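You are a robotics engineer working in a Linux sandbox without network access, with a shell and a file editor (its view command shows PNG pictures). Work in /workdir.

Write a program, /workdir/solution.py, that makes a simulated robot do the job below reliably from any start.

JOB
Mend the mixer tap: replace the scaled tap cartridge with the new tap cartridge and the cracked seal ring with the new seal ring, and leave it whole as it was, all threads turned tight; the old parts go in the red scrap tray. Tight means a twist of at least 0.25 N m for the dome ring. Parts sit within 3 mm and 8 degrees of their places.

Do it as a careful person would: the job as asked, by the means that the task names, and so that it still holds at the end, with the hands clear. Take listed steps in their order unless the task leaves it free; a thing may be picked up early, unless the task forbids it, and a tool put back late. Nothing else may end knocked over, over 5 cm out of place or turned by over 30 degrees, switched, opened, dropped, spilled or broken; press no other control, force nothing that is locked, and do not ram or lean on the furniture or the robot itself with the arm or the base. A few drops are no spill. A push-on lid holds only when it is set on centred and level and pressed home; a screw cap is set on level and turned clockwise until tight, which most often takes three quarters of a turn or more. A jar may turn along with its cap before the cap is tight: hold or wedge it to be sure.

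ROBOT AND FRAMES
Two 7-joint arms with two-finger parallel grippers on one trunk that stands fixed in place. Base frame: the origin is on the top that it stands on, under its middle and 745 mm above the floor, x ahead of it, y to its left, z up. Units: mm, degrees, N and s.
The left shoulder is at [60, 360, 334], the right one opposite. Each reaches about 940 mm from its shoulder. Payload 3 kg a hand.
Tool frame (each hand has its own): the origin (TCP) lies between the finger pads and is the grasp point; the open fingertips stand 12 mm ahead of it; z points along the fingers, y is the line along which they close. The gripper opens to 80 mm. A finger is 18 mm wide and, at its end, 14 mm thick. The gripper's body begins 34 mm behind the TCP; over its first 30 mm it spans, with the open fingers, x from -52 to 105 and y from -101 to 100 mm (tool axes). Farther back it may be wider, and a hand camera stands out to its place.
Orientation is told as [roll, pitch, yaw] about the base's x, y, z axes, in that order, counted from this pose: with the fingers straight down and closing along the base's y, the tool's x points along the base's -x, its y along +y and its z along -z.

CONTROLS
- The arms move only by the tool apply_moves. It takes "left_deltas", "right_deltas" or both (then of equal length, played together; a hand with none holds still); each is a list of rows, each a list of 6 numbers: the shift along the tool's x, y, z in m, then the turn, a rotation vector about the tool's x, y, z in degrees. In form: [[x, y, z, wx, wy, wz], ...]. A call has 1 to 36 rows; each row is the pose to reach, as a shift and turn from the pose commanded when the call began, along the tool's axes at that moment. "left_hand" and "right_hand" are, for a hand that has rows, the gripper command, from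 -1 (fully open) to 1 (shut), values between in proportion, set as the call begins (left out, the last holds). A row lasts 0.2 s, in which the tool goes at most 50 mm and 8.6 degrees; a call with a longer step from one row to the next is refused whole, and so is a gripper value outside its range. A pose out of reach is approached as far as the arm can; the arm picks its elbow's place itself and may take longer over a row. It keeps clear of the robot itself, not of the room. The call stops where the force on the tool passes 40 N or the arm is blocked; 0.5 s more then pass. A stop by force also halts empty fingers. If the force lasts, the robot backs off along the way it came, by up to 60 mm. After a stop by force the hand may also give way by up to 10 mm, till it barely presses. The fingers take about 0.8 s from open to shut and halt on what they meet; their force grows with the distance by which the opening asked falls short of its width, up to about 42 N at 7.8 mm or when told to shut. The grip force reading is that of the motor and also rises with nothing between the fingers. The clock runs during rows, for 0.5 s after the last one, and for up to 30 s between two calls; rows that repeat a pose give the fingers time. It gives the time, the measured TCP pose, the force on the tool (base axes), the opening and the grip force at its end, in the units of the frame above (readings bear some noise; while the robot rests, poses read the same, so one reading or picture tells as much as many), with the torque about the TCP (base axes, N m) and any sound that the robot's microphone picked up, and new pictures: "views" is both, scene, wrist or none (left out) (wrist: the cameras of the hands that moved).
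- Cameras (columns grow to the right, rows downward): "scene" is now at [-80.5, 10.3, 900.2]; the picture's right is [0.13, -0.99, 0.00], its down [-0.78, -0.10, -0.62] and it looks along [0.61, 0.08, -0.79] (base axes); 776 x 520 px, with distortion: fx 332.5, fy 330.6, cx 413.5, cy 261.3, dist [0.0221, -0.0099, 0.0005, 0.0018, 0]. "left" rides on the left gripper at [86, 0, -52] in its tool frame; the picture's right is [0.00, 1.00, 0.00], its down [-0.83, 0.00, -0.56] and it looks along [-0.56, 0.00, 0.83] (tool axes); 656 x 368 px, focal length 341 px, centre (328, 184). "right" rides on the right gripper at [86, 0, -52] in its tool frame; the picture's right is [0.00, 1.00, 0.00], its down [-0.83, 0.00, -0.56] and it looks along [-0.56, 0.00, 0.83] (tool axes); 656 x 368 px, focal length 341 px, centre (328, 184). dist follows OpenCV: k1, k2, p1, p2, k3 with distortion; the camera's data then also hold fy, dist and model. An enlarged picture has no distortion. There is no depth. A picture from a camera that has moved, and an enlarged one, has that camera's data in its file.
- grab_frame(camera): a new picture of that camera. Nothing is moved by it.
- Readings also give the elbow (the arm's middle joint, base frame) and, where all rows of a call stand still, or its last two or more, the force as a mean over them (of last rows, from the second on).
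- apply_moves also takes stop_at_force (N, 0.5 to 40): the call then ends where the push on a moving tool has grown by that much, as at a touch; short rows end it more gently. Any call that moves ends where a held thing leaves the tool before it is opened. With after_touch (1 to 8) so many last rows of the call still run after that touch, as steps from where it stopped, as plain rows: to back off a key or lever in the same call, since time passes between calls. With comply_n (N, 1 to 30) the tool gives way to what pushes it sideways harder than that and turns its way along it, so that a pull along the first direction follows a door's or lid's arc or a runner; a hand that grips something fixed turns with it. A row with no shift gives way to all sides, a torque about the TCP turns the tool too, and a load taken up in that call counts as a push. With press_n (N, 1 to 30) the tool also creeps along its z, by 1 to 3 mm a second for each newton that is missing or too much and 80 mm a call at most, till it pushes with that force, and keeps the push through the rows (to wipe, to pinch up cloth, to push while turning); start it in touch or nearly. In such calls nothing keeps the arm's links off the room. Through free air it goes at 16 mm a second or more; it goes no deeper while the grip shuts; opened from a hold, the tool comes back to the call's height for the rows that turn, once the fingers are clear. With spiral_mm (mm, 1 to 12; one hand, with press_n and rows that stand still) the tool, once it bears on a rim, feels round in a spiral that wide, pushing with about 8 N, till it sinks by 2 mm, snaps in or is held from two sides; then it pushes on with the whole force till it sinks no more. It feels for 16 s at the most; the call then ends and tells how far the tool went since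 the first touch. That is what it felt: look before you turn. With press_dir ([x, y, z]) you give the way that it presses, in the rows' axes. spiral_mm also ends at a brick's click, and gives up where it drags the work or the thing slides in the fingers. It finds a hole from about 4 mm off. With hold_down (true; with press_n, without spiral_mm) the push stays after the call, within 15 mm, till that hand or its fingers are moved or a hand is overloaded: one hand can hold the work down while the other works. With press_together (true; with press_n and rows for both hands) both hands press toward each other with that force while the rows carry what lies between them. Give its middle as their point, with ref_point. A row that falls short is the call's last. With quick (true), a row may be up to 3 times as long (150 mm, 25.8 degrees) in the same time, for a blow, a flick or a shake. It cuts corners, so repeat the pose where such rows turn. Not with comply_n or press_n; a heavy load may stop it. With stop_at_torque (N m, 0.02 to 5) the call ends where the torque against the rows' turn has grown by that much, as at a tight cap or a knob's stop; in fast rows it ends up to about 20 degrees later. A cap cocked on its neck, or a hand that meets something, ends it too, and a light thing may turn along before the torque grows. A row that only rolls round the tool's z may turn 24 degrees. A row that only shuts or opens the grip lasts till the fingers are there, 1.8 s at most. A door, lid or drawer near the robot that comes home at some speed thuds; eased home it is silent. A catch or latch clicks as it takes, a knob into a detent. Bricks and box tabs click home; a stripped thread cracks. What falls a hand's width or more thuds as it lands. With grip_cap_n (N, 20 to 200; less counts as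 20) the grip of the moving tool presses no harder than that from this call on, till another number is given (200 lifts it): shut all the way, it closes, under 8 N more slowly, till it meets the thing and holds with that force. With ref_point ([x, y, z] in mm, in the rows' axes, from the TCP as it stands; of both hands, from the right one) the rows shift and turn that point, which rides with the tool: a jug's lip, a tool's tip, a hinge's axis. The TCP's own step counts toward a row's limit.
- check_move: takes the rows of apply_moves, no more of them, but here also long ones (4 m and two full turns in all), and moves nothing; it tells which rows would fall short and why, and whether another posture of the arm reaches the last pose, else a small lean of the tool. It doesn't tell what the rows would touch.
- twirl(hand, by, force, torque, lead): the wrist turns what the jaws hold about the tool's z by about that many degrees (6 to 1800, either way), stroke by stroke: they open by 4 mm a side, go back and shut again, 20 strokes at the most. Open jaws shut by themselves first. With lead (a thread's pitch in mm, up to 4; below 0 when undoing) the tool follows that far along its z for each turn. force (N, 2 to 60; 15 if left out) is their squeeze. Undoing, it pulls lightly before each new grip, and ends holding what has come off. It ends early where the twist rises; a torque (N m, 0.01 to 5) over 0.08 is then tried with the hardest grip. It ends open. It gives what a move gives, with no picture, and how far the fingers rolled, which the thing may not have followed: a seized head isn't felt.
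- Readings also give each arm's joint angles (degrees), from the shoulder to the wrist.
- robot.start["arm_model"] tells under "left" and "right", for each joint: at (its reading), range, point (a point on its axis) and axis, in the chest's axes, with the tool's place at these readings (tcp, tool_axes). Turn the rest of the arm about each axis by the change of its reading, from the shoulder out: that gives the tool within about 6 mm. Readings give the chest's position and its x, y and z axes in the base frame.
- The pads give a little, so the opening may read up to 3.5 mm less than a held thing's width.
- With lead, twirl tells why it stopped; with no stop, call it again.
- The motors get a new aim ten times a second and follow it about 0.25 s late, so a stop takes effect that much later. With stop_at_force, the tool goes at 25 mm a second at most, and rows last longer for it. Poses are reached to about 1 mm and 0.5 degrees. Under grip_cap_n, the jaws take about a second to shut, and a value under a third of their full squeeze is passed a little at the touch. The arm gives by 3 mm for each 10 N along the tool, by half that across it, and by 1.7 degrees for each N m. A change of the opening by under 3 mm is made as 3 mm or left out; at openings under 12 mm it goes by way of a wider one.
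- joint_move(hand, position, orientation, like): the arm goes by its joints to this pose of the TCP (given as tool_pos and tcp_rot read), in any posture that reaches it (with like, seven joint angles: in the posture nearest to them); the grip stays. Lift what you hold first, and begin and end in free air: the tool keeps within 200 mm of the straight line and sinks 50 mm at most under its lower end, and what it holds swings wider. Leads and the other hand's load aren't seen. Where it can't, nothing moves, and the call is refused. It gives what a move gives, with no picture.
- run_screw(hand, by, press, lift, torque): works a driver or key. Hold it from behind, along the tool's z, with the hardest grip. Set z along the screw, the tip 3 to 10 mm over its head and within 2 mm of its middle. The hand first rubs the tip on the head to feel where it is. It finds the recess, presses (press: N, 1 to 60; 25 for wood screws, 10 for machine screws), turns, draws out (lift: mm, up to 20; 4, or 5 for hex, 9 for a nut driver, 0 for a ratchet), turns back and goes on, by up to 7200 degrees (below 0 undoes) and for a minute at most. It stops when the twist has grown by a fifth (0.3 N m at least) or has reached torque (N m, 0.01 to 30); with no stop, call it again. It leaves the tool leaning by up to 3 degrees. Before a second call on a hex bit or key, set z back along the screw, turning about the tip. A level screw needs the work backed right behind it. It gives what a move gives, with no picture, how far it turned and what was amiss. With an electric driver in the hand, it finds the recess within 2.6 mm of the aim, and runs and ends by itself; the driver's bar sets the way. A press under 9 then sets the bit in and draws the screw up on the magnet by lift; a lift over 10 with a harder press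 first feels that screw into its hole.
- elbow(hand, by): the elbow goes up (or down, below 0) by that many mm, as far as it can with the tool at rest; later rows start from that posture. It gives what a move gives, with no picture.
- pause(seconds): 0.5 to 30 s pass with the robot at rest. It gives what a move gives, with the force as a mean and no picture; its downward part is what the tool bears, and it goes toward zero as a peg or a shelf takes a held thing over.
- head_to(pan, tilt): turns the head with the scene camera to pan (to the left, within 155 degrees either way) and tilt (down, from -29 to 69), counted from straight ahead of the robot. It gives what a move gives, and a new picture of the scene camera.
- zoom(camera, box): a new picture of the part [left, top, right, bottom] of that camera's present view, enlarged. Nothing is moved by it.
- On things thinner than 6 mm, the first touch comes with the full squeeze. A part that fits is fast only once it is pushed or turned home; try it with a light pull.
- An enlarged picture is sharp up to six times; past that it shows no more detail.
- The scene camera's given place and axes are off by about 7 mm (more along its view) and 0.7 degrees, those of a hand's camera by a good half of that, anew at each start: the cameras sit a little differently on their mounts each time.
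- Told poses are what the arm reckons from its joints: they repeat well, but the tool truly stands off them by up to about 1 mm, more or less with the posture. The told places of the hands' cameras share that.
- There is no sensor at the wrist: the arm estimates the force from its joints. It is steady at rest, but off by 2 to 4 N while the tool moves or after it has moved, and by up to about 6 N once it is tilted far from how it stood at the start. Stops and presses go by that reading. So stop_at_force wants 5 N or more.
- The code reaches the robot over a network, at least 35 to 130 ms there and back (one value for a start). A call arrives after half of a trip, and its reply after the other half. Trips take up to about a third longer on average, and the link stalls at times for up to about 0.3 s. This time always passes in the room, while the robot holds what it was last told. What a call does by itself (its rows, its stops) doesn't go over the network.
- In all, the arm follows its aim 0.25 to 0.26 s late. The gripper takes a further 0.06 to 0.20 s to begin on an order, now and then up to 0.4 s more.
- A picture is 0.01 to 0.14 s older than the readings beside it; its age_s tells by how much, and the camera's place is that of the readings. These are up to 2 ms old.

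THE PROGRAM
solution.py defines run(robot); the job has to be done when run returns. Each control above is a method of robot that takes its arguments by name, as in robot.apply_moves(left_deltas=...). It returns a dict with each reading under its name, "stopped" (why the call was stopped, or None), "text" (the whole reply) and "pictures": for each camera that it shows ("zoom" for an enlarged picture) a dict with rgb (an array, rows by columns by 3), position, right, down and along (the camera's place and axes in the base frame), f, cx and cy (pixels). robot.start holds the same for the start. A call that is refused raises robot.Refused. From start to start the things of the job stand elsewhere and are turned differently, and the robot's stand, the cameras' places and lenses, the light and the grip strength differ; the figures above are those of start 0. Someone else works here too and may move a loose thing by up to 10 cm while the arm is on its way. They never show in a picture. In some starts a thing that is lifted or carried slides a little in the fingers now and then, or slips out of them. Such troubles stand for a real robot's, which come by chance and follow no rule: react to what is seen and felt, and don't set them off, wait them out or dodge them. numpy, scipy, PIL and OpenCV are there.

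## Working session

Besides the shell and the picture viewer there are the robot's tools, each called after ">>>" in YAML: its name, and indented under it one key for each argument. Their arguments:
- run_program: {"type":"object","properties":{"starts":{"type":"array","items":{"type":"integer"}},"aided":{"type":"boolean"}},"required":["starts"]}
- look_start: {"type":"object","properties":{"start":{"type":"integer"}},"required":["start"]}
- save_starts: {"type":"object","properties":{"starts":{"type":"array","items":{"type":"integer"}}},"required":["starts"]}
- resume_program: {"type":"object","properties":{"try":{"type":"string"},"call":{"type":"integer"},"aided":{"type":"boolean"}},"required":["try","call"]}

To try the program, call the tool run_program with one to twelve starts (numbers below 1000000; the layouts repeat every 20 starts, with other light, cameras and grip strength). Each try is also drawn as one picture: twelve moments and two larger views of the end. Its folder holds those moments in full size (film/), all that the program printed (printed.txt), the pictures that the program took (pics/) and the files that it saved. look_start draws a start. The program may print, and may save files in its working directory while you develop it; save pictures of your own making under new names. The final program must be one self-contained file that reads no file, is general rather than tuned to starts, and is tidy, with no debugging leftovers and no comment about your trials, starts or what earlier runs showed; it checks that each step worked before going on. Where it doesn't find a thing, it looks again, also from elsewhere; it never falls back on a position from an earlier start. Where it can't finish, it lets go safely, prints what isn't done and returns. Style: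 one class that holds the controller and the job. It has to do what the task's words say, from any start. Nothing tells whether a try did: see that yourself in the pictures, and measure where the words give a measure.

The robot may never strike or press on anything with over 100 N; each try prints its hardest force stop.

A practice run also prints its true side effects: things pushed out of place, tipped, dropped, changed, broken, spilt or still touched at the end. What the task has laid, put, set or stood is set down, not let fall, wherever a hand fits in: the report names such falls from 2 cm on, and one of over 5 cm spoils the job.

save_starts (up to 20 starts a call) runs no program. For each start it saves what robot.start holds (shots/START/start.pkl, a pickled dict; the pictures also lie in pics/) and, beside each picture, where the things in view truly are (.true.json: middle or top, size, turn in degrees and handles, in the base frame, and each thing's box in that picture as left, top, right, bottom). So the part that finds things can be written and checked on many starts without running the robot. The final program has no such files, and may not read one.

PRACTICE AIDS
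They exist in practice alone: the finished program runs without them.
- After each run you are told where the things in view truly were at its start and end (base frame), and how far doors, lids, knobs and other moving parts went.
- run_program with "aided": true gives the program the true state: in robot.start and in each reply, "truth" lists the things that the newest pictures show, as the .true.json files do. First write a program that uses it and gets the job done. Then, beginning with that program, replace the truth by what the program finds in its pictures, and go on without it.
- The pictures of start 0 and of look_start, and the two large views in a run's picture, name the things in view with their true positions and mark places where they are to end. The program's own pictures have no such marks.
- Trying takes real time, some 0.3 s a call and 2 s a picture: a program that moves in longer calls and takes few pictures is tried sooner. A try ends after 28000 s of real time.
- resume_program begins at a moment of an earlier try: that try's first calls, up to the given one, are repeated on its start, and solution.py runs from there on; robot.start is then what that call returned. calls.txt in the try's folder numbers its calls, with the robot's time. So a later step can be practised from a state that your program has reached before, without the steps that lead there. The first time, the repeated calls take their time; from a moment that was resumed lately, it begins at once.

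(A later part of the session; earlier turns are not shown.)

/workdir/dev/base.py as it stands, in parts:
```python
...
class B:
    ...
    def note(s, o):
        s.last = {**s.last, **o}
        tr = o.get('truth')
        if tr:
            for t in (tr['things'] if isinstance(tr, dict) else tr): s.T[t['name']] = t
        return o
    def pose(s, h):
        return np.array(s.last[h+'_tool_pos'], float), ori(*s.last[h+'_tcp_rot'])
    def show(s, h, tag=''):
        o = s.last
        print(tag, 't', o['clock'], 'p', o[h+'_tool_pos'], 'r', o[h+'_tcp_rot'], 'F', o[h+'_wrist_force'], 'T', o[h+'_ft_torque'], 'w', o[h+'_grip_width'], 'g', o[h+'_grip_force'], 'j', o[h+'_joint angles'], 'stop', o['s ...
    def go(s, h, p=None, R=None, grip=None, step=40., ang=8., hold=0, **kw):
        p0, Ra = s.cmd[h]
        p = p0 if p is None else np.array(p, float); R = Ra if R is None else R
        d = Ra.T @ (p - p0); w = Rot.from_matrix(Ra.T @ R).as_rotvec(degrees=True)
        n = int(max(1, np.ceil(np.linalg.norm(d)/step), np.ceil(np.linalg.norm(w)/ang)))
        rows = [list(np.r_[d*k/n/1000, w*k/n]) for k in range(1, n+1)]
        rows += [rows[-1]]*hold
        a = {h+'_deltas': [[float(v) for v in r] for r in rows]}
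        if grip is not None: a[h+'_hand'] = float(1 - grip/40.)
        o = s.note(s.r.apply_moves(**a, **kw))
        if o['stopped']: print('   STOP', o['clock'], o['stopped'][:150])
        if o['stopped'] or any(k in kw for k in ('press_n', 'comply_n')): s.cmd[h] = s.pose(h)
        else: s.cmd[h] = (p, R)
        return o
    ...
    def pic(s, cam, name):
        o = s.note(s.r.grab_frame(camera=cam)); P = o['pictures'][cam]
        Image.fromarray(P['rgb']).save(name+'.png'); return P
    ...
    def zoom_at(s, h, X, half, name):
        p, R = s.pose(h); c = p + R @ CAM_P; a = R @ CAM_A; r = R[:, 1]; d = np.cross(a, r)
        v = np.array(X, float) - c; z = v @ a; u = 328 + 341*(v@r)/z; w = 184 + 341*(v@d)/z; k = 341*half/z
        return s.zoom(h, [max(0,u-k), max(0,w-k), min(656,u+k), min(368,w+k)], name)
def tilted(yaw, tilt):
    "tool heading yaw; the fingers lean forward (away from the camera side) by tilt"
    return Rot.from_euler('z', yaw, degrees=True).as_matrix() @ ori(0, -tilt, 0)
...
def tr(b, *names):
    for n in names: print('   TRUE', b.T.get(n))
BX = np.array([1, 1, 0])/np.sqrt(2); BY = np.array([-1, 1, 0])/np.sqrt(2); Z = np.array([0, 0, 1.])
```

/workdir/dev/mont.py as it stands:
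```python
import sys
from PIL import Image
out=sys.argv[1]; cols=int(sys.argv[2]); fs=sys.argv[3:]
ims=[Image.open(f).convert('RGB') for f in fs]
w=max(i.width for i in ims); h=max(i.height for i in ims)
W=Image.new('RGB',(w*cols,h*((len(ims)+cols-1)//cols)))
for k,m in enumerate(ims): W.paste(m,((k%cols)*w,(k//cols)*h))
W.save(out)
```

```bash
cd /workdir; for d in runs/009* runs/010*; do echo $d; cut -c1-200 $d/printed.txt; tail -1 $d/calls.txt; done
```

```text
runs/009_start2
lever t 10.4 p [431.4, 21.3, 127.1] r [0.2, 0.0, 134.8] F [2.4, 1.5, -0.9] T [-0.25, 0.37, 0.0] w 44.6 g 49.5 j [33.9, 16.8, 11.5, 130.9, -6.1, 32.9, -84.7] stop None []
pulled t 12.2 p [431.6, 21.1, 138.8] r [0.0, 0.0, 134.9] F [-0.2, -0.6, -1.3] T [-0.03, 0.14, 0.1] w 44.5 g 48.7 j [33.6, 15.2, 11.9, 131.1, -5.6, 34.1, -85.2] stop None [('heard', 'pop')]
park t 18.9 p [350.2, -59.9, 24.9] r [0.1, -0.1, 45.0] F [-0.9, 0.0, -2.8] T [0.01, -0.09, -0.08] w 44.5 g 48.1 j [42.3, 21.1, 2.5, 150.3, -5.2, 8.5, 4.8] stop None [('heard', 'pop')]
   TRUE {'name': 'tap lever', 'centre': [329.0, -83.0, 28.0], 'size': [45.0, 110.0, 32.0], 'yaw': -45.0, 'tilt': 0, 'foot_top_z': [12.0, 44.0]}
turned t 34.0 p [429.9, 21.0, 98.4] r [0.1, 0.1, -136.0] F [-5.2, -1.0, 1.2] T [-0.05, 0.15, 0.08] w 48.6 g 49.2 j [17.2, 22.8, 27.1, 130.5, -20.6, 30.5, -163.7] stop None [('heard', 'pop')]
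turned t 42.6 p [429.8, 21.2, 99.2] r [0.1, 0.0, -136.0] F [-3.7, 0.6, -0.4] T [0.14, -0.04, 0.02] w 48.6 g 48.8 j [16.5, 22.9, 27.8, 130.4, -21.0, 30.8, -163.4] stop None [('heard', 'pop')]
turned t 50.5 p [429.8, 21.2, 100.4] r [0.3, 0.0, -135.7] F [-6.5, -0.1, 0.3] T [-0.02, -0.06, 0.08] w 48.6 g 48.7 j [17.3, 22.5, 27.0, 130.5, -20.4, 30.8, -164.0] stop None [('heard', 'pop')]
turned t 59.1 p [429.8, 21.2, 101.2] r [-0.1, 0.0, -136.1] F [-4.9, -0.8, -0.3] T [0.2, -0.15, 0.07] w 48.6 g 48.8 j [15.8, 22.7, 28.5, 130.4, -20.7, 31.1, -163.6] stop None [('heard', 'pop')]
turned t 67.0 p [430.3, 21.5, 101.7] r [-0.1, 0.1, -136.1] F [-3.9, 0.0, 1.0] T [0.26, 0.1, 0.05] w 48.6 g 49.0 j [16.5, 22.5, 27.7, 130.5, -20.0, 30.8, -164.1] stop None [('heard', 'pop')]
pull t 68.0 p [430.3, 21.4, 101.7] r [-0.1, 0.0, -136.1] F [-0.9, 3.0, -8.9] T [0.28, 0.05, 0.03] w 48.6 g 48.6 j [16.5, 22.5, 27.8, 130.5, -20.0, 30.9, -164.0] stop None [('heard', 'pop')]
turned t 77.3 p [430.0, 21.1, 102.5] r [0.0, 0.2, -136.2] F [-1.1, -1.1, -0.5] T [-0.05, 0.17, 0.22] w 49.0 g 48.8 j [15.7, 22.5, 28.6, 130.6, -20.8, 30.9, -163.4] stop None [('heard', 'pop')]
pull t 78.3 p [430.1, 21.1, 102.5] r [0.0, 0.1, -136.2] F [-0.6, 0.5, -12.6] T [-0.07, 0.18, 0.18] w 49.0 g 48.5 j [15.7, 22.5, 28.6, 130.6, -20.8, 31.1, -163.4] stop None [('heard', 'pop')]
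turned t 88.2 p [430.9, 21.5, 103.6] r [-0.2, -0.1, -135.8] F [-3.5, -1.3, -0.2] T [-0.07, 0.08, 0.07] w 49.0 g 48.7 j [14.0, 22.9, 30.2, 130.2, -21.5, 31.6, -163.4] stop None [('heard', 'pop')]
pull t 89.2 p [431.8, 21.7, 107.5] r [-0.1, -0.1, -136.1] F [-0.8, 0.4, -2.3] T [-0.01, -0.05, -0.02] w 49.0 g 48.8 j [13.9, 22.4, 30.4, 130.2, -21.1, 32.1, -163.4] stop None [('heard', 'pop')]
   TRUE {'name': 'dome ring', 'centre': [407.0, -118.0, 150.0], 'size': [49.0, 49.0, 24.0], 'yaw': 40.0, 'tilt': 0, 'foot_top_z': [138.0, 162.0]}
park t 99.0 p [407.0, -116.6, 24.3] r [0.0, 0.1, 45.3] F [-1.0, 0.0, -1.3] T [0.03, 0.03, 0.05] w 49.0 g 49.2 j [28.1, 21.8, 4.7, 149.0, -10.6, 9.6, -2.3] stop None [('heard', 'pop')]
   TRUE {'name': 'dome ring', 'centre': [407.0, -118.0, 24.0], 'size': [49.0, 49.0, 24.0], 'yaw': 40.0, 'tilt': 0, 'foot_top_z': [12.0, 36.0]}
old seal t 109.4 p [431.0, 21.5, 108.4] r [0.1, 0.0, 135.1] F [-0.3, 0.4, -0.1] T [0.07, 0.05, 0.07] w 35.7 g 48.5 j [27.3, 19.8, 17.7, 130.8, -11.5, 30.8, -81.2] stop None [('heard', 'pop')]
   STOP 111.2 stopped in row 6 (right hand): the held thing left the tool; the commanded pose is now the measured one
70 111.2 s apply_moves
runs/009_start4
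lever t 11.8 p [430.9, 21.3, 126.4] r [0.3, 0.0, 135.1] F [-0.5, 0.7, 1.7] T [-0.01, -0.03, 0.02] w 44.3 g 36.2 j [28.9, 17.3, 16.4, 130.8, -8.8, 33.1, -83.1] stop None []
pulled t 14.3 p [431.2, 21.3, 139.5] r [0.3, 0.0, 135.2] F [-0.1, -0.1, -2.5] T [0.07, -0.02, -0.12] w 44.3 g 35.6 j [28.5, 15.6, 16.9, 130.8, -7.9, 34.8, -83.9] stop None [('heard', 'pop')]
park t 20.8 p [350.5, -60.1, 24.4] r [-0.1, -0.1, 45.3] F [-0.3, 0.2, 1.0] T [0.06, -0.05, -0.04] w 44.3 g 36.4 j [37.0, 21.4, 5.9, 150.0, -14.4, 8.9, 11.4] stop None [('heard', 'pop')]
   TRUE {'name': 'tap lever', 'centre': [327.0, -82.0, 28.0], 'size': [45.0, 110.0, 32.0], 'yaw': -45.0, 'tilt': 0, 'foot_top_z': [12.0, 44.0]}
turned t 34.7 p [430.3, 20.3, 98.9] r [0.1, 0.1, -135.5] F [-4.9, -5.4, 2.3] T [0.26, 0.03, 0.14] w 48.6 g 36.5 j [10.5, 24.3, 33.4, 130.2, -25.8, 31.6, -160.7] stop None [('heard', 'pop')]
turned t 43.8 p [430.3, 20.1, 99.1] r [0.0, 0.1, -135.6] F [-4.6, -3.3, -0.1] T [-0.15, 0.07, -0.12] w 48.6 g 36.0 j [10.6, 24.2, 33.2, 130.3, -25.5, 31.5, -160.9] stop None [('heard', 'pop')]
turned t 53.8 p [431.0, 20.8, 100.2] r [-0.1, 0.1, -135.7] F [-3.7, -3.9, 0.2] T [0.3, 0.15, -0.03] w 48.6 g 36.2 j [10.2, 24.3, 33.6, 130.2, -25.4, 31.7, -160.9] stop None [('heard', 'pop')]
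turned t 62.8 p [430.6, 20.4, 101.0] r [0.2, 0.1, -135.6] F [-4.8, -3.9, -0.2] T [-0.12, 0.02, -0.02] w 48.6 g 35.9 j [10.4, 24.0, 33.5, 130.3, -25.6, 31.8, -160.8] stop None [('heard', 'pop')]
turned t 71.8 p [431.0, 20.8, 101.6] r [0.0, 0.1, -135.9] F [-1.2, 0.1, -2.3] T [0.24, -0.01, -0.03] w 48.6 g 35.9 j [10.5, 24.0, 33.4, 130.1, -25.0, 31.8, -160.9] stop None [('heard', 'pop')]
pull t 72.8 p [430.9, 20.7, 101.6] r [0.0, 0.1, -135.9] F [1.9, 3.5, -12.2] T [0.08, -0.17, -0.02] w 48.6 g 36.3 j [10.5, 24.0, 33.5, 130.1, -25.0, 31.9, -160.9] stop None [('heard', 'pop')]
turned t 81.9 p [430.9, 20.8, 102.9] r [-0.1, 0.1, -135.7] F [-4.1, -4.8, 0.4] T [0.0, -0.1, -0.09] w 48.6 g 35.9 j [10.1, 23.9, 33.8, 130.2, -24.9, 32.0, -161.2] stop None [('heard', 'pop')]
pull t 82.9 p [431.0, 20.8, 103.0] r [-0.1, 0.1, -135.8] F [-2.8, 1.0, -11.9] T [0.01, -0.12, -0.01] w 48.6 g 35.5 j [10.2, 23.8, 33.8, 130.2, -24.9, 32.0, -161.1] stop None [('heard', 'pop')]
turned t 92.1 p [431.0, 20.6, 103.4] r [0.2, 0.0, -135.8] F [-1.6, -0.5, -1.2] T [0.13, 0.01, -0.07] w 48.9 g 35.8 j [10.5, 23.8, 33.6, 130.1, -25.1, 32.3, -160.9] stop None [('heard', 'pop')]
pull t 93.1 p [431.1, 20.9, 107.1] r [0.2, 0.0, -136.0] F [0.0, -0.3, -2.5] T [0.08, 0.02, -0.02] w 48.9 g 35.8 j [10.2, 23.2, 33.9, 130.1, -24.5, 32.7, -161.0] stop None [('heard', 'pop')]
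   TRUE {'name': 'dome ring', 'centre': [407.0, -117.0, 150.0], 'size': [49.0, 49.0, 24.0], 'yaw': 43.0, 'tilt': 0, 'foot_top_z': [138.0, 162.0]}
park t 102.7 p [406.6, -116.9, 24.7] r [0.0, -0.1, 45.2] F [-0.6, -0.5, 2.0] T [0.06, -0.04, 0.06] w 48.9 g 36.0 j [24.0, 21.9, 7.5, 148.9, -16.7, 9.7, 2.2] stop None [('heard', 'pop')]
   TRUE {'name': 'dome ring', 'centre': [406.0, -117.0, 24.0], 'size': [49.0, 49.0, 24.0], 'yaw': 43.0, 'tilt': 0, 'foot_top_z': [12.0, 36.0]}
old seal t 112.9 p [430.9, 21.3, 109.3] r [0.1, -0.2, 135.1] F [1.6, 0.6, 1.7] T [-0.03, 0.13, -0.01] w 35.9 g 29.4 j [21.7, 20.5, 22.9, 130.7, -14.9, 31.3, -79.0] stop None [('heard', 'pop')]
   STOP 114.5 stopped in row 6 (right hand): the held thing left the tool; the commanded pose is now the measured one
70 114.5 s apply_moves
runs/010*cut: 'runs/010*/printed.txt': No such file or directory
tail: cannot open 'runs/010*/calls.txt' for reading: No such file or directory
```

```bash
cd /workdir && tail -6 runs/009_start2/calls.txt && python3 - <<'EOF'
s=open('dev/base.py').read()
s=s.replace("s.last = {**s.last, **o}\n        tr","s.last = {**s.last, 'heard': None, **o}\n        tr")
s=s.replace("'j', o[h+'_joint angles'], 'stop', o['stopped'], [ (k,v) for k,v in o.items() if 'sound' in k or 'heard' in k])","o.get('heard') or '')")
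s=s.replace("print('   TRUE', b.T.get(n))","print('   TRUE', n, {k: b.T.get(n, {}).get(k) for k in ('centre', 'yaw', 'tilt')})")
s=s.replace("o['stopped'][:150]","o['stopped'][:90]")
open('dev/base.py','w').write(s)
EOF
cat > dev/e4.py <<'EOF'
def run(robot):
    b = B(robot); h = 'right'
    A = np.array([431.6, 21.0, 0]); R = tilted(135, 0)
    T = np.array([603, 90, 0.]); C = np.array([508, 147, 0.]); S = np.array([541, 201.5, 0.])
    def go(*a, **k):
        o = b.go(h, *a, **k)
        if o['stopped'] and 'left the tool' in o['stopped']: raise SystemExit
    go(grip=35, hold=3); b.show(h, 'old seal'); go(A + 152*Z, step=8); b.show(h); b.pic(h, 'a0'); tr(b, 'cracked seal ring')
    go(T + 20*BX + 152*Z, step=15); go(T + 20*BX + 30*Z, step=15); go(grip=42, hold=2); go(T + 20*BX + 170*Z); go(A + 170*Z); b.pic(h, 's7'); tr(b, 'cracked seal ring')
    go(A + 127*Z, grip=30, step=15); go(grip=0, hold=4); b.show(h, 'old cart'); go(A + 170*Z, step=8)
    go(T - 30*BX + 170*Z, step=15); go(T - 30*BX + 79.5*Z, step=15); go(grip=30, hold=2); go(T - 30*BX + 170*Z); b.pic(h, 's8'); tr(b, 'scaled tap cartridge')
    go(A + 170*Z); b.pic(h, 's9'); tr(b, 'tap body')
    R = tilted(109, 0)
    go(C + 170*Z, R, grip=40); go(C + 75*Z, step=20); b.pic(h, 'c0')
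    go(grip=0, hold=4); b.show(h, 'grip'); tr(b, 'tap cartridge')
    go(C + 175*Z, step=15)
    R = tilted(135, 0)
    go(A + 175*Z, R, step=15); go(A + 164*Z, step=8); b.show(h); b.pic(h, 'a2'); tr(b, 'tap cartridge')
    go(A + 127*Z, step=2, stop_at_force=12); b.show(h, 'in'); b.pic(h, 'a3'); tr(b, 'tap cartridge')
    go(grip=40, hold=2); go(A + 170*Z); b.pic(h, 'a4'); tr(b, 'tap cartridge', 'tap body')
    R = tilted(180, 0)
    go(S + 170*Z, R, grip=50); go(S + 30*Z, step=20); b.show(h)
    go(grip=35, hold=4); b.show(h, 'grip')
    go(S + 155*Z, step=12); b.show(h); go(A + 155*Z, tilted(135, 0), step=15); b.pic(h, 'a5'); tr(b, 'seal ring')
    go(A + 128*Z, step=8); b.pic(h, 'a6'); tr(b, 'seal ring')
    go(A + 109*Z, step=2, stop_at_force=12); b.show(h, 'seal on'); b.pic(h, 'a7'); tr(b, 'seal ring')
    go(grip=50, hold=2); go(A + 170*Z); b.pic(h, 'a8'); tr(b, 'seal ring'); go(A + 175*Z)
EOF
cat dev/base.py dev/e4.py > solution.py
```

```text
65 102.8 s apply_moves
66 105.9 s apply_moves
67 106.0 s grab_frame
68 107.8 s apply_moves
69 109.4 s apply_moves
70 111.2 s apply_moves
```

>>> resume_program:
  try: "009_start2"
  call: 68
  aided: true

```text
start 2: the program ran to its end; ended at 111 s after 2 calls; force stops 0; side effects: none; picture: runs/010_start2/film.png
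truly, at the start (base frame, mm): tap cartridge middle [508.0, 147.0, 46.0], turned 19.0 degrees; seal ring middle [541.0, 202.0, 23.0], turned 45.0 degrees; dome ring middle [431.0, 21.0, 98.0], turned 45.0 degrees; tap lever middle [454.0, -2.0, 131.0], turned 45.0 degrees; red scrap tray top [603.0, 90.0, 16.0], turned 45.0 degrees; tap body middle [450.0, 2.0, 54.0], turned 45.0 degrees; mixer tap board middle [442.0, 11.0, 11.0], turned 45.0 degrees; scrap tray middle [603.0, 90.0, 25.0], turned 45.0 degrees; blue pyjama top middle [350.0, 582.0, 39.0], its own corners (two of the hem, then the upper outer ends) [[538.0, 566.0, 2.0], [334.0, 769.0, 2.0], [316.0, 647.0, 47.0], [410.0, 546.0, 47.0]], the middle of its top edge [420.0, 654.0, 47.0], 43% lying open
truly, at the end (base frame, mm): tap cartridge middle [508.0, 147.0, 46.0], turned 19.0 degrees; seal ring middle [541.0, 201.0, 23.0], turned 45.0 degrees; dome ring middle [407.0, -118.0, 24.0], turned 40.0 degrees; tap lever middle [329.0, -83.0, 28.0], turned -45.0 degrees; scaled tap cartridge middle [433.0, 19.0, 98.0], turned 45.0 degrees; cracked seal ring middle [434.0, 18.0, 114.0], turned 51.0 degrees; red scrap tray top [603.0, 90.0, 16.0], turned 45.0 degrees; tap body middle [450.0, 2.0, 54.0], turned 45.0 degrees; mixer tap board middle [442.0, 10.0, 11.0], turned 45.0 degrees; scrap tray middle [603.0, 90.0, 25.0], turned 45.0 degrees; mixer tap leaflet middle [248.0, 187.0, 133.0], turned 43.0 degrees; blue pyjama top middle [350.0, 582.0, 39.0], its own corners (two of the hem, then the upper outer ends) [[538.0, 566.0, 2.0], [334.0, 769.0, 2.0], [316.0, 647.0, 47.0], [410.0, 546.0, 47.0]], the middle of its top edge [420.0, 654.0, 47.0], 43% lying open
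old seal t 109.4 p [431.1, 21.5, 108.6] r [0.1, 0.0, 135.1] F [-0.6, 0.3, -0.3] T [0.07, 0.02, 0.04] w 36.2 g 13.7 
   STOP 111.1 stopped in row 6 (right hand): the held thing left the tool; the commanded pose is now the
```

```bash
cd /workdir; cd runs/010*; tail -2 calls.txt;  python3 ../../dev/mont.py /workdir/v.png 2 a0.png a2.png a3.png a5.png a6.png a7.png
```

```text
69 109.4 s apply_moves
70 111.1 s apply_movesTraceback (most recent call last):
  File "/workdir/runs/010_start2/../../dev/mont.py", line 4, in <module>
    ims=[Image.open(f).convert('RGB') for f in fs]
         ~~~~~~~~~~^^^
    fp = builtins.open(filename, "rb")
FileNotFoundError: [Errno 2] No such file or directory: 'a0.png'
```

```bash
cd /workdir && cat > dev/e5.py <<'EOF'
def run(robot):
    b = B(robot); h = 'right'
    A = np.array([432.3, 20.0, 0]); R = tilted(135, 0)
    go = lambda *a, **k: b.go(h, *a, **k)
    go(A + 108*Z); go(grip=33, hold=3); b.show(h, 'old seal')
    for k, z in enumerate((112, 116, 120, 124, 128, 140)):
        go(A + z*Z, step=2); b.show(h); b.zoom_at(h, b.pose(h)[0] - 22*Z, 25, f'a{k}'); tr(b, 'cracked seal ring', 'scaled tap cartridge')
EOF
cat dev/base.py dev/e5.py > solution.py
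```

```text
(no output)
```

>>> resume_program:
  try: "009_start2"
  call: 68
  aided: true

```text
start 2: the program ran to its end; ended at 119 s after 14 calls; force stops 0; side effects: mixer old seal is still touched; picture: runs/011_start2/film.png
truly, at the start (base frame, mm): tap cartridge middle [508.0, 147.0, 46.0], turned 19.0 degrees; seal ring middle [541.0, 202.0, 23.0], turned 45.0 degrees; dome ring middle [431.0, 21.0, 98.0], turned 45.0 degrees; tap lever middle [454.0, -2.0, 131.0], turned 45.0 degrees; red scrap tray top [603.0, 90.0, 16.0], turned 45.0 degrees; tap body middle [450.0, 2.0, 54.0], turned 45.0 degrees; mixer tap board middle [442.0, 11.0, 11.0], turned 45.0 degrees; scrap tray middle [603.0, 90.0, 25.0], turned 45.0 degrees; blue pyjama top middle [350.0, 582.0, 39.0], its own corners (two of the hem, then the upper outer ends) [[538.0, 566.0, 2.0], [334.0, 769.0, 2.0], [316.0, 647.0, 47.0], [410.0, 546.0, 47.0]], the middle of its top edge [420.0, 654.0, 47.0], 43% lying open
truly, at the end (base frame, mm): tap cartridge middle [508.0, 147.0, 46.0], turned 19.0 degrees; seal ring middle [541.0, 201.0, 23.0], turned 45.0 degrees; dome ring middle [407.0, -118.0, 24.0], turned 40.0 degrees; tap lever middle [329.0, -83.0, 28.0], turned -45.0 degrees; scaled tap cartridge middle [433.0, 19.0, 98.0], turned 45.0 degrees; cracked seal ring middle [432.0, 20.0, 130.0], turned 45.0 degrees; tap body middle [450.0, 2.0, 54.0], turned 45.0 degrees; mixer tap board middle [442.0, 10.0, 11.0], turned 45.0 degrees; scrap tray middle [603.0, 90.0, 25.0], turned 45.0 degrees; mixer tap leaflet middle [248.0, 187.0, 133.0], turned 43.0 degrees; blue pyjama top middle [350.0, 582.0, 39.0], its own corners (two of the hem, then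 the upper outer ends) [[538.0, 566.0, 2.0], [334.0, 769.0, 2.0], [316.0, 647.0, 47.0], [410.0, 546.0, 47.0]], the middle of its top edge [420.0, 654.0, 47.0], 43% lying open
old seal t 110.4 p [432.1, 20.3, 108.5] r [-0.1, 0.0, 135.1] F [2.4, 0.6, 1.8] T [0.02, 0.25, 0.14] w 36.0 g 24.6 
 t 111.4 p [432.7, 19.8, 111.7] r [0.0, 0.0, 135.1] F [1.1, -0.9, -0.6] T [0.21, 0.08, 0.19] w 36.0 g 24.9 
   TRUE cracked seal ring {'centre': [432.0, 20.0, 102.0], 'yaw': 45.0, 'tilt': 0}
   TRUE scaled tap cartridge {'centre': [433.0, 19.0, 98.0], 'yaw': 45.0, 'tilt': 0}
 t 112.8 p [432.4, 19.3, 116.5] r [-0.1, 0.0, 135.1] F [0.2, -0.5, -1.5] T [0.22, 0.06, 0.14] w 36.0 g 24.5 
   TRUE cracked seal ring {'centre': [432.0, 20.0, 107.0], 'yaw': 45.0, 'tilt': 0}
   TRUE scaled tap cartridge {'centre': [433.0, 19.0, 98.0], 'yaw': 45.0, 'tilt': 0}
 t 114.2 p [432.5, 19.6, 119.5] r [0.0, 0.0, 135.1] F [1.0, 1.6, -0.8] T [0.06, 0.22, 0.06] w 36.0 g 24.6 
   TRUE cracked seal ring {'centre': [432.0, 20.0, 110.0], 'yaw': 45.0, 'tilt': 0}
   TRUE scaled tap cartridge {'centre': [433.0, 19.0, 98.0], 'yaw': 45.0, 'tilt': 0}
 t 115.5 p [432.2, 19.5, 123.7] r [0.0, 0.0, 135.1] F [1.2, 0.4, -1.9] T [0.06, 0.16, 0.08] w 36.0 g 25.0 
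   TRUE cracked seal ring {'centre': [432.0, 20.0, 114.0], 'yaw': 45.0, 'tilt': 0}
   TRUE scaled tap cartridge {'centre': [433.0, 19.0, 98.0], 'yaw': 45.0, 'tilt': 0}
 t 116.8 p [432.4, 19.6, 127.7] r [0.0, 0.0, 135.1] F [0.7, 2.0, -1.4] T [-0.11, 0.08, 0.04] w 36.0 g 24.9 
   TRUE cracked seal ring {'centre': [432.0, 20.0, 118.0], 'yaw': 45.0, 'tilt': 0}
   TRUE scaled tap cartridge {'centre': [433.0, 19.0, 98.0], 'yaw': 45.0, 'tilt': 0}
 t 118.9 p [431.9, 20.2, 139.8] r [0.0, 0.0, 135.1] F [1.6, -1.1, -1.3] T [0.11, 0.19, 0.0] w 36.0 g 24.5 
   TRUE cracked seal ring {'centre': [432.0, 20.0, 130.0], 'yaw': 45.0, 'tilt': 0}
   TRUE scaled tap cartridge {'centre': [433.0, 19.0, 98.0], 'yaw': 45.0, 'tilt': 0}
```

```bash
cd /workdir; cd runs/011*; cat printed.txt | cut -c1-150;  python3 ../../dev/mont.py /workdir/v.png 2 a?.png
```

```text
old seal t 110.4 p [432.1, 20.3, 108.5] r [-0.1, 0.0, 135.1] F [2.4, 0.6, 1.8] T [0.02, 0.25, 0.14] w 36.0 g 24.6 
 t 111.4 p [432.7, 19.8, 111.7] r [0.0, 0.0, 135.1] F [1.1, -0.9, -0.6] T [0.21, 0.08, 0.19] w 36.0 g 24.9 
   TRUE cracked seal ring {'centre': [432.0, 20.0, 102.0], 'yaw': 45.0, 'tilt': 0}
   TRUE scaled tap cartridge {'centre': [433.0, 19.0, 98.0], 'yaw': 45.0, 'tilt': 0}
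 t 112.8 p [432.4, 19.3, 116.5] r [-0.1, 0.0, 135.1] F [0.2, -0.5, -1.5] T [0.22, 0.06, 0.14] w 36.0 g 24.5 
   TRUE cracked seal ring {'centre': [432.0, 20.0, 107.0], 'yaw': 45.0, 'tilt': 0}
   TRUE scaled tap cartridge {'centre': [433.0, 19.0, 98.0], 'yaw': 45.0, 'tilt': 0}
 t 114.2 p [432.5, 19.6, 119.5] r [0.0, 0.0, 135.1] F [1.0, 1.6, -0.8] T [0.06, 0.22, 0.06] w 36.0 g 24.6 
   TRUE cracked seal ring {'centre': [432.0, 20.0, 110.0], 'yaw': 45.0, 'tilt': 0}
   TRUE scaled tap cartridge {'centre': [433.0, 19.0, 98.0], 'yaw': 45.0, 'tilt': 0}
 t 115.5 p [432.2, 19.5, 123.7] r [0.0, 0.0, 135.1] F [1.2, 0.4, -1.9] T [0.06, 0.16, 0.08] w 36.0 g 25.0 
   TRUE cracked seal ring {'centre': [432.0, 20.0, 114.0], 'yaw': 45.0, 'tilt': 0}
   TRUE scaled tap cartridge {'centre': [433.0, 19.0, 98.0], 'yaw': 45.0, 'tilt': 0}
 t 116.8 p [432.4, 19.6, 127.7] r [0.0, 0.0, 135.1] F [0.7, 2.0, -1.4] T [-0.11, 0.08, 0.04] w 36.0 g 24.9 
   TRUE cracked seal ring {'centre': [432.0, 20.0, 118.0], 'yaw': 45.0, 'tilt': 0}
   TRUE scaled tap cartridge {'centre': [433.0, 19.0, 98.0], 'yaw': 45.0, 'tilt': 0}
 t 118.9 p [431.9, 20.2, 139.8] r [0.0, 0.0, 135.1] F [1.6, -1.1, -1.3] T [0.11, 0.19, 0.0] w 36.0 g 24.5 
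   TRUE cracked seal ring {'centre': [432.0, 20.0, 130.0], 'yaw': 45.0, 'tilt': 0}
   TRUE scaled tap cartridge {'centre': [433.0, 19.0, 98.0], 'yaw': 45.0, 'tilt': 0}
```

View /workdir/v.png

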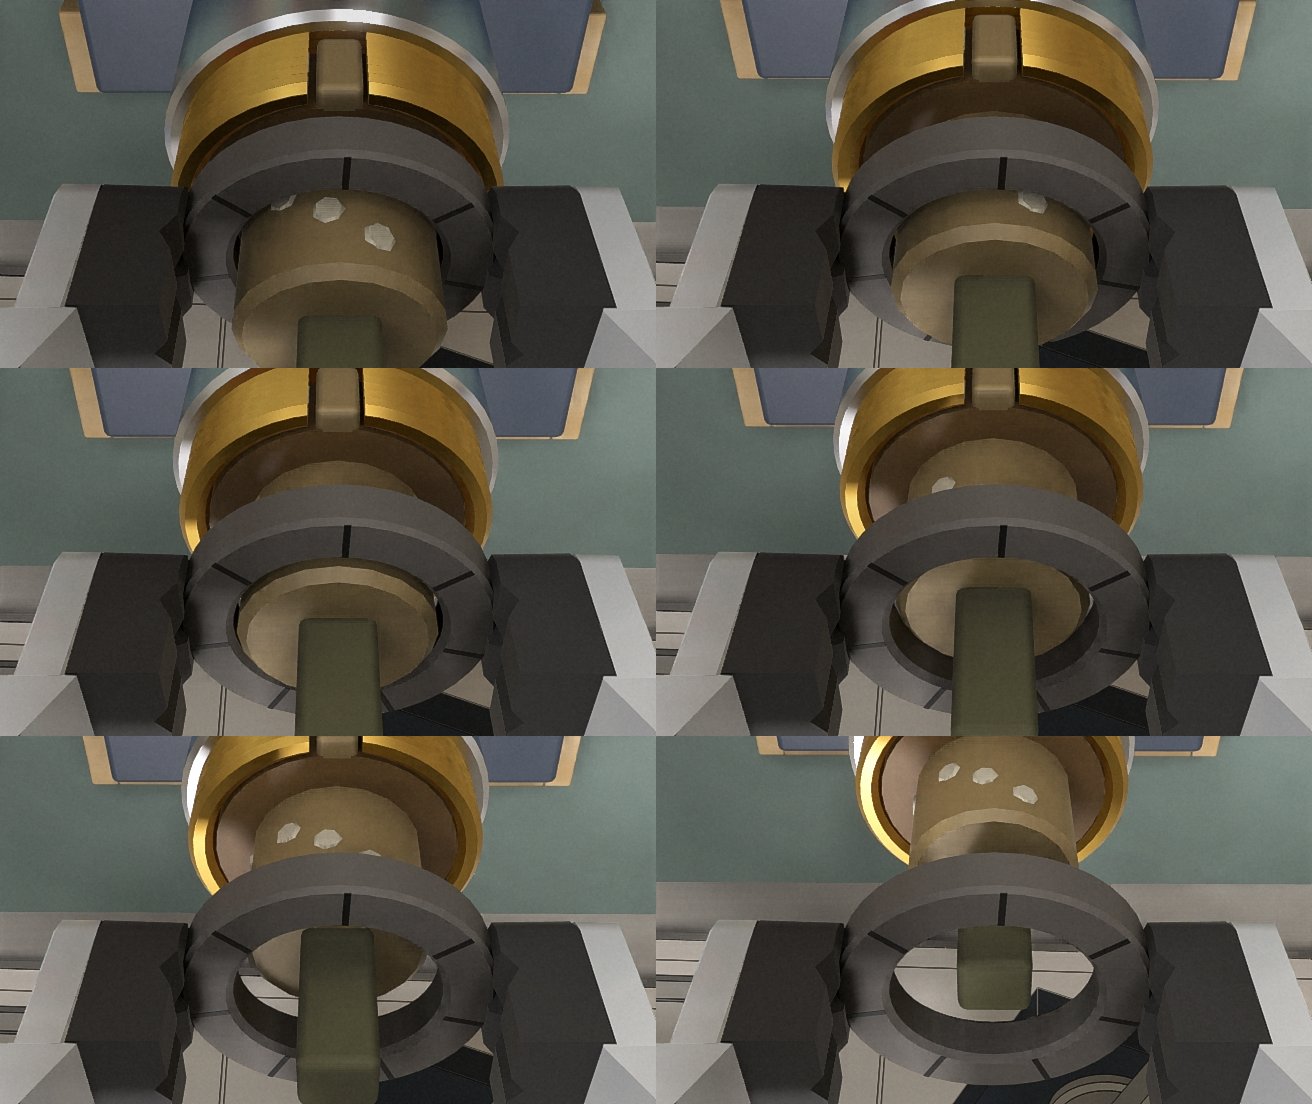

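```bash
cd /workdir && cat > dev/e5.py <<'EOF'
def run(robot):
    b = B(robot); h = 'right'
    A = np.array([432.3, 20.0, 0]); R = tilted(135, 0)
    go = lambda *a, **k: b.go(h, *a, **k)
    for k, w in enumerate((36.6, 36.2, 35.8, 35.4, 0)):
        go(A + 108*Z); go(grip=w, hold=3); b.show(h, f'== cmd {w}')
        go(A + 136*Z, step=5); b.show(h)
        go(A + 152*Z, step=3); b.show(h); b.pic(h, f'a{k}'); tr(b, 'cracked seal ring')
        if k == 1:
            go(grip=30, hold=2); b.show(h, 'squeezed'); b.pic(h, 'sq'); tr(b, 'cracked seal ring')
            go(grip=35, hold=2); b.show(h, 'eased')
        if w: go(A + 111*Z, step=4); b.show(h, 'back'); go(grip=48, hold=1)
EOF
cat dev/base.py dev/e5.py > solution.py
```

```text
(no output)
```

>>> resume_program:
  try: "009_start2"
  call: 68
  aided: true

```text
start 2: the program ran to its end; ended at 161 s after 36 calls; force stops 0; side effects: mixer old seal is still touched; picture: runs/012_start2/film.png
truly, at the start (base frame, mm): tap cartridge middle [508.0, 147.0, 46.0], turned 19.0 degrees; seal ring middle [541.0, 202.0, 23.0], turned 45.0 degrees; dome ring middle [431.0, 21.0, 98.0], turned 45.0 degrees; tap lever middle [454.0, -2.0, 131.0], turned 45.0 degrees; red scrap tray top [603.0, 90.0, 16.0], turned 45.0 degrees; tap body middle [450.0, 2.0, 54.0], turned 45.0 degrees; mixer tap board middle [442.0, 11.0, 11.0], turned 45.0 degrees; scrap tray middle [603.0, 90.0, 25.0], turned 45.0 degrees; blue pyjama top middle [350.0, 582.0, 39.0], its own corners (two of the hem, then the upper outer ends) [[538.0, 566.0, 2.0], [334.0, 769.0, 2.0], [316.0, 647.0, 47.0], [410.0, 546.0, 47.0]], the middle of its top edge [420.0, 654.0, 47.0], 43% lying open
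truly, at the end (base frame, mm): tap cartridge middle [508.0, 147.0, 46.0], turned 19.0 degrees; seal ring middle [541.0, 201.0, 23.0], turned 45.0 degrees; dome ring middle [407.0, -118.0, 24.0], turned 40.0 degrees; tap lever middle [329.0, -83.0, 28.0], turned -45.0 degrees; scaled tap cartridge middle [433.0, 20.0, 98.0], turned 44.0 degrees; cracked seal ring middle [431.0, 21.0, 139.0], turned 46.0 degrees; tap body middle [450.0, 2.0, 54.0], turned 45.0 degrees; mixer tap board middle [442.0, 10.0, 11.0], turned 45.0 degrees; scrap tray middle [603.0, 90.0, 25.0], turned 45.0 degrees; mixer tap leaflet middle [248.0, 187.0, 133.0], turned 43.0 degrees; blue pyjama top middle [350.0, 582.0, 39.0], its own corners (two of the hem, then the upper outer ends) [[538.0, 566.0, 2.0], [334.0, 769.0, 2.0], [316.0, 647.0, 47.0], [410.0, 546.0, 47.0]], the middle of its top edge [420.0, 654.0, 47.0], 43% lying open
1.1 p [432.6, 20.1, 109.1] r [-0.1, -0.1, 135.1] F [1.3, -0.9, 2.0] T [0.24, 0.12, 0.13] w 35.7 g 44.7 
 t 122.9 p [432.2, 20.1, 136.1] r [0.0, -0.1, 135.1] F [0.8, 1.0, -0.6] T [-0.1, 0.02, 0.1] w 35.7 g 45.2 
 t 124.8 p [432.3, 19.6, 151.3] r [0.0, 0.0, 135.1] F [2.0, -0.1, -4.2] T [0.03, 0.17, 0.12] w 36.2 g 0.0 
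   TRUE cracked seal ring {'centre': [431.0, 20.0, 112.0], 'yaw': 46.0, 'tilt': 15}
squeezed t 126.5 p [432.3, 19.6, 152.3] r [0.0, 0.0, 135.1] F [1.2, -0.3, -4.2] T [0.02, 0.12, 0.11] w 30.1 g 0.1 
   TRUE cracked seal ring {'centre': [431.0, 20.0, 110.0], 'yaw': 46.0, 'tilt': 15}
eased t 128.2 p [432.3, 19.6, 152.3] r [0.0, 0.0, 135.1] F [1.2, -0.2, -4.1] T [0.02, 0.12, 0.1] w 35.0 g 0.0 
back t 131.0 p [432.4, 19.5, 114.0] r [0.1, 0.0, 135.1] F [-0.2, -1.9, 7.8] T [-0.02, 0.34, 0.0] w 35.4 g 1.4 
   STOP 135.3 stopped in row 4 (right hand): the held thing left the tool; the commanded pose is now the
== cmd 35.8 t 135.3 p [432.6, 19.7, 108.3] r [0.1, 0.0, 135.1] F [0.7, 1.3, 0.2] T [0.01, 0.09, 0.2] w 35.7 g 47.1 
 t 137.1 p [432.2, 20.1, 136.0] r [0.1, 0.0, 135.1] F [1.1, -1.7, 0.4] T [0.16, 0.11, 0.2] w 35.7 g 46.6 
 t 138.9 p [432.2, 19.5, 152.5] r [0.1, 0.0, 135.1] F [0.4, -0.5, -1.4] T [0.07, -0.04, 0.21] w 35.8 g 0.0 
   TRUE cracked seal ring {'centre': [432.0, 20.0, 99.0], 'yaw': 43.0, 'tilt': 0}
back t 142.0 p [432.2, 20.2, 113.9] r [0.2, 0.0, 135.1] F [-1.5, -1.1, 6.8] T [0.03, 0.2, 0.13] w 36.0 g 1.4 
== cmd 35.4 t 146.6 p [432.3, 20.3, 108.4] r [0.1, 0.0, 135.1] F [-0.6, 1.9, -0.5] T [-0.13, 0.04, 0.07] w 36.5 g 5.8 
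 t 148.4 p [432.4, 19.7, 135.6] r [0.1, 0.0, 135.1] F [2.0, 2.0, -2.2] T [-0.21, 0.1, 0.03] w 36.5 g 6.2 
   STOP 149.8 stopped in row 5 (right hand): the held thing left the tool; the commanded pose is now the
 t 149.8 p [431.9, 20.4, 148.3] r [0.1, 0.0, 135.1] F [1.3, -1.6, -1.0] T [0.25, 0.09, 0.06] w 35.4 g 0.9 
   TRUE cracked seal ring {'centre': [432.0, 21.0, 135.0], 'yaw': 45.0, 'tilt': 0}
back t 152.7 p [431.9, 20.4, 113.8] r [-0.1, 0.0, 135.2] F [-1.5, -1.1, 7.8] T [0.08, 0.04, 0.16] w 35.2 g 0.0 
== cmd 0 t 156.8 p [432.3, 19.7, 108.5] r [0.1, -0.1, 135.3] F [-0.6, -1.2, 2.4] T [0.1, -0.05, 0.15] w 35.7 g 49.2 
 t 158.7 p [432.5, 19.9, 135.7] r [0.0, -0.1, 135.3] F [-0.2, -0.5, 0.1] T [0.25, 0.0, 0.07] w 35.7 g 48.5 
 t 161.0 p [432.3, 20.2, 151.5] r [0.0, -0.1, 135.2] F [-0.1, -0.4, -1.6] T [0.17, 0.09, 0.11] w 17.0 g 45.1 
   TRUE cracked seal ring {'centre': [431.0, 21.0, 139.0], 'yaw': 46.0, 'tilt': 0}
```

```bash
cd /workdir; cd runs/012*; cat printed.txt | sed 's/ r \[.*T \[[^]]*\]//' | head -14
```

```text
== cmd 36.6 t 110.4 p [432.6, 20.3, 108.2] w 37.0 g 0.0 
 t 112.2 p [432.3, 19.4, 135.8] w 37.0 g 0.0 
 t 114.1 p [432.2, 19.7, 151.5] w 37.0 g 0.0 
   TRUE cracked seal ring {'centre': [432.0, 21.0, 99.0], 'yaw': 45.0, 'tilt': 0}
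back t 117.2 p [432.7, 19.7, 110.9] w 37.0 g 0.2 
== cmd 36.2 t 121.1 p [432.6, 20.1, 109.1] w 35.7 g 44.7 
 t 122.9 p [432.2, 20.1, 136.1] w 35.7 g 45.2 
 t 124.8 p [432.3, 19.6, 151.3] w 36.2 g 0.0 
   TRUE cracked seal ring {'centre': [431.0, 20.0, 112.0], 'yaw': 46.0, 'tilt': 15}
squeezed t 126.5 p [432.3, 19.6, 152.3] w 30.1 g 0.1 
   TRUE cracked seal ring {'centre': [431.0, 20.0, 110.0], 'yaw': 46.0, 'tilt': 15}
eased t 128.2 p [432.3, 19.6, 152.3] w 35.0 g 0.0 
back t 131.0 p [432.4, 19.5, 114.0] w 35.4 g 1.4 
   STOP 135.3 stopped in row 4 (right hand): the held thing left the tool; the commanded pose is now the
```

```bash
cd /workdir && sed -i "s/        print(tag, 't', o\['clock'\], 'p', o\[h+'_tool_pos'\], 'r', o\[h+'_tcp_rot'\], 'F', o\[h+'_wrist_force'\], 'T', o\[h+'_ft_torque'\],/        print(tag, 't', o['clock'], 'p', o[h+'_tool_pos'], 'yaw', o[h+'_tcp_rot'][2], 'F', o[h+'_wrist_force'],/" dev/base.py && cat > dev/e4.py <<'EOF'
def run(robot):
    b = B(robot); h = 'right'
    A = np.array([431.8, 20.6, 0]); R = tilted(135, 0)
    T = np.array([603, 90, 0.]); C = np.array([508, 147, 0.]); S = np.array([541, 201.5, 0.])
    def go(*a, **k):
        o = b.go(h, *a, **k)
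        if o['stopped'] and 'left the tool' in o['stopped'] and b.last[h+'_grip_width'] < 5: raise SystemExit
    go(A + [.6, -.6, 127], grip=30, step=15); go(grip=0, hold=4); b.show(h, 'old cart'); go(A + 168*Z, step=8)
    P = T - 33*BX; R = tilted(225, 0)
    go(P + 168*Z, R, step=20, ang=12); go(P + 79.5*Z, step=15); go(grip=46, hold=2); go(P + 54*Z, step=10); b.pic(h, 'o0')
    go(grip=0, hold=3); b.show(h, 'ring'); go(P + 100*Z, step=8); b.show(h); b.pic(h, 'o1'); tr(b, 'cracked seal ring', 'scaled tap cartridge')
    P = T + 33*BX
    go(P + 100*Z, tilted(135, 0), step=20, ang=12); b.pic(h, 'o2')
    go(P + 100*Z, tilted(45, 0), step=20, ang=12)
    go(P + 31*Z, step=15); go(grip=44, hold=2); go(P + 170*Z); go(T + 170*Z, tilted(135, 0), ang=20); b.pic(h, 's8'); tr(b, 'scaled tap cartridge', 'cracked seal ring', 'scrap tray')
    R = tilted(109, 0)
    go(C + 170*Z, R, grip=40); go(C + 75*Z, step=20); b.pic(h, 'c0')
    go(grip=0, hold=4); b.show(h, 'grip')
    go(C + 175*Z, step=15)
    R = tilted(135, 0)
    go(A + 175*Z, R, step=15); go(A + 164*Z, step=8); b.show(h); b.pic(h, 'a2'); tr(b, 'tap cartridge')
    go(A + 127*Z, step=2, stop_at_force=12); b.show(h, 'in'); b.pic(h, 'a3'); tr(b, 'tap cartridge')
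    go(grip=40, hold=2); go(A + 170*Z); b.pic(h, 'a4'); tr(b, 'tap cartridge', 'tap body')
    R = tilted(180, 0)
    go(S + 170*Z, R, grip=50); go(S + 26*Z, step=20); b.show(h)
    go(grip=35.2, hold=4); b.show(h, 'grip')
    go(S + 50*Z, step=8); b.show(h); go(grip=32, hold=1)
    go(S + 155*Z, step=12); b.show(h); go(A + 155*Z, tilted(135, 0), step=15); b.pic(h, 'a5'); tr(b, 'seal ring')
    go(A + 128*Z, step=8); b.show(h); b.pic(h, 'a6'); tr(b, 'seal ring')
    go(A + 109*Z, step=2, stop_at_force=12); b.show(h, 'seal on'); b.pic(h, 'a7'); tr(b, 'seal ring')
    go(grip=50, hold=2); go(A + 170*Z); b.pic(h, 'a8'); tr(b, 'seal ring'); go(A + 175*Z)
EOF
cat dev/base.py dev/e4.py > solution.py
```

```text
(no output)
```

>>> resume_program:
  try: "009_start2"
  call: 68
  aided: true

```text
start 2: the program ran to its end; ended at 112 s after 3 calls; force stops 0; side effects: none; picture: runs/013_start2/film.png
truly, at the start (base frame, mm): tap cartridge middle [508.0, 147.0, 46.0], turned 19.0 degrees; seal ring middle [541.0, 202.0, 23.0], turned 45.0 degrees; dome ring middle [431.0, 21.0, 98.0], turned 45.0 degrees; tap lever middle [454.0, -2.0, 131.0], turned 45.0 degrees; red scrap tray top [603.0, 90.0, 16.0], turned 45.0 degrees; tap body middle [450.0, 2.0, 54.0], turned 45.0 degrees; mixer tap board middle [442.0, 11.0, 11.0], turned 45.0 degrees; scrap tray middle [603.0, 90.0, 25.0], turned 45.0 degrees; blue pyjama top middle [350.0, 582.0, 39.0], its own corners (two of the hem, then the upper outer ends) [[538.0, 566.0, 2.0], [334.0, 769.0, 2.0], [316.0, 647.0, 47.0], [410.0, 546.0, 47.0]], the middle of its top edge [420.0, 654.0, 47.0], 43% lying open
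truly, at the end (base frame, mm): tap cartridge middle [508.0, 147.0, 46.0], turned 19.0 degrees; seal ring middle [541.0, 201.0, 23.0], turned 45.0 degrees; dome ring middle [407.0, -118.0, 24.0], turned 40.0 degrees; tap lever middle [329.0, -83.0, 28.0], turned -45.0 degrees; scaled tap cartridge middle [432.0, 20.0, 98.0], turned 45.0 degrees; cracked seal ring middle [434.0, 20.0, 112.0], turned 49.0 degrees; tap body middle [450.0, 2.0, 54.0], turned 45.0 degrees; mixer tap board middle [442.0, 10.0, 11.0], turned 45.0 degrees; scrap tray middle [603.0, 90.0, 25.0], turned 45.0 degrees; mixer tap leaflet middle [248.0, 187.0, 133.0], turned 43.0 degrees; blue pyjama top middle [350.0, 582.0, 39.0], its own corners (two of the hem, then the upper outer ends) [[538.0, 566.0, 2.0], [334.0, 769.0, 2.0], [316.0, 647.0, 47.0], [410.0, 546.0, 47.0]], the middle of its top edge [420.0, 654.0, 47.0], 43% lying open
old cart t 111.0 p [432.1, 20.0, 126.9] yaw 135.1 F [-2.4, 2.1, -1.6] w 35.5 g 47.9 
   STOP 112.4 stopped in row 5 (right hand): the held thing left the tool; the commanded pose is now the
```

```bash
cd /workdir; cd runs/013*; head -8 printed.txt; tail -1 calls.txt;  python3 ../../dev/mont.py /workdir/v.png 2 o1.png s8.png a2.png a3.png a5.png a7.png
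```

```text
old cart t 111.0 p [432.1, 20.0, 126.9] yaw 135.1 F [-2.4, 2.1, -1.6] w 35.5 g 47.9 
   STOP 112.4 stopped in row 5 (right hand): the held thing left the tool; the commanded pose is now the
71 112.4 s apply_movesTraceback (most recent call last):
  File "/workdir/runs/013_start2/../../dev/mont.py", line 4, in <module>
    ims=[Image.open(f).convert('RGB') for f in fs]
         ~~~~~~~~~~^^^
    fp = builtins.open(filename, "rb")
FileNotFoundError: [Errno 2] No such file or directory: 'o1.png'
```

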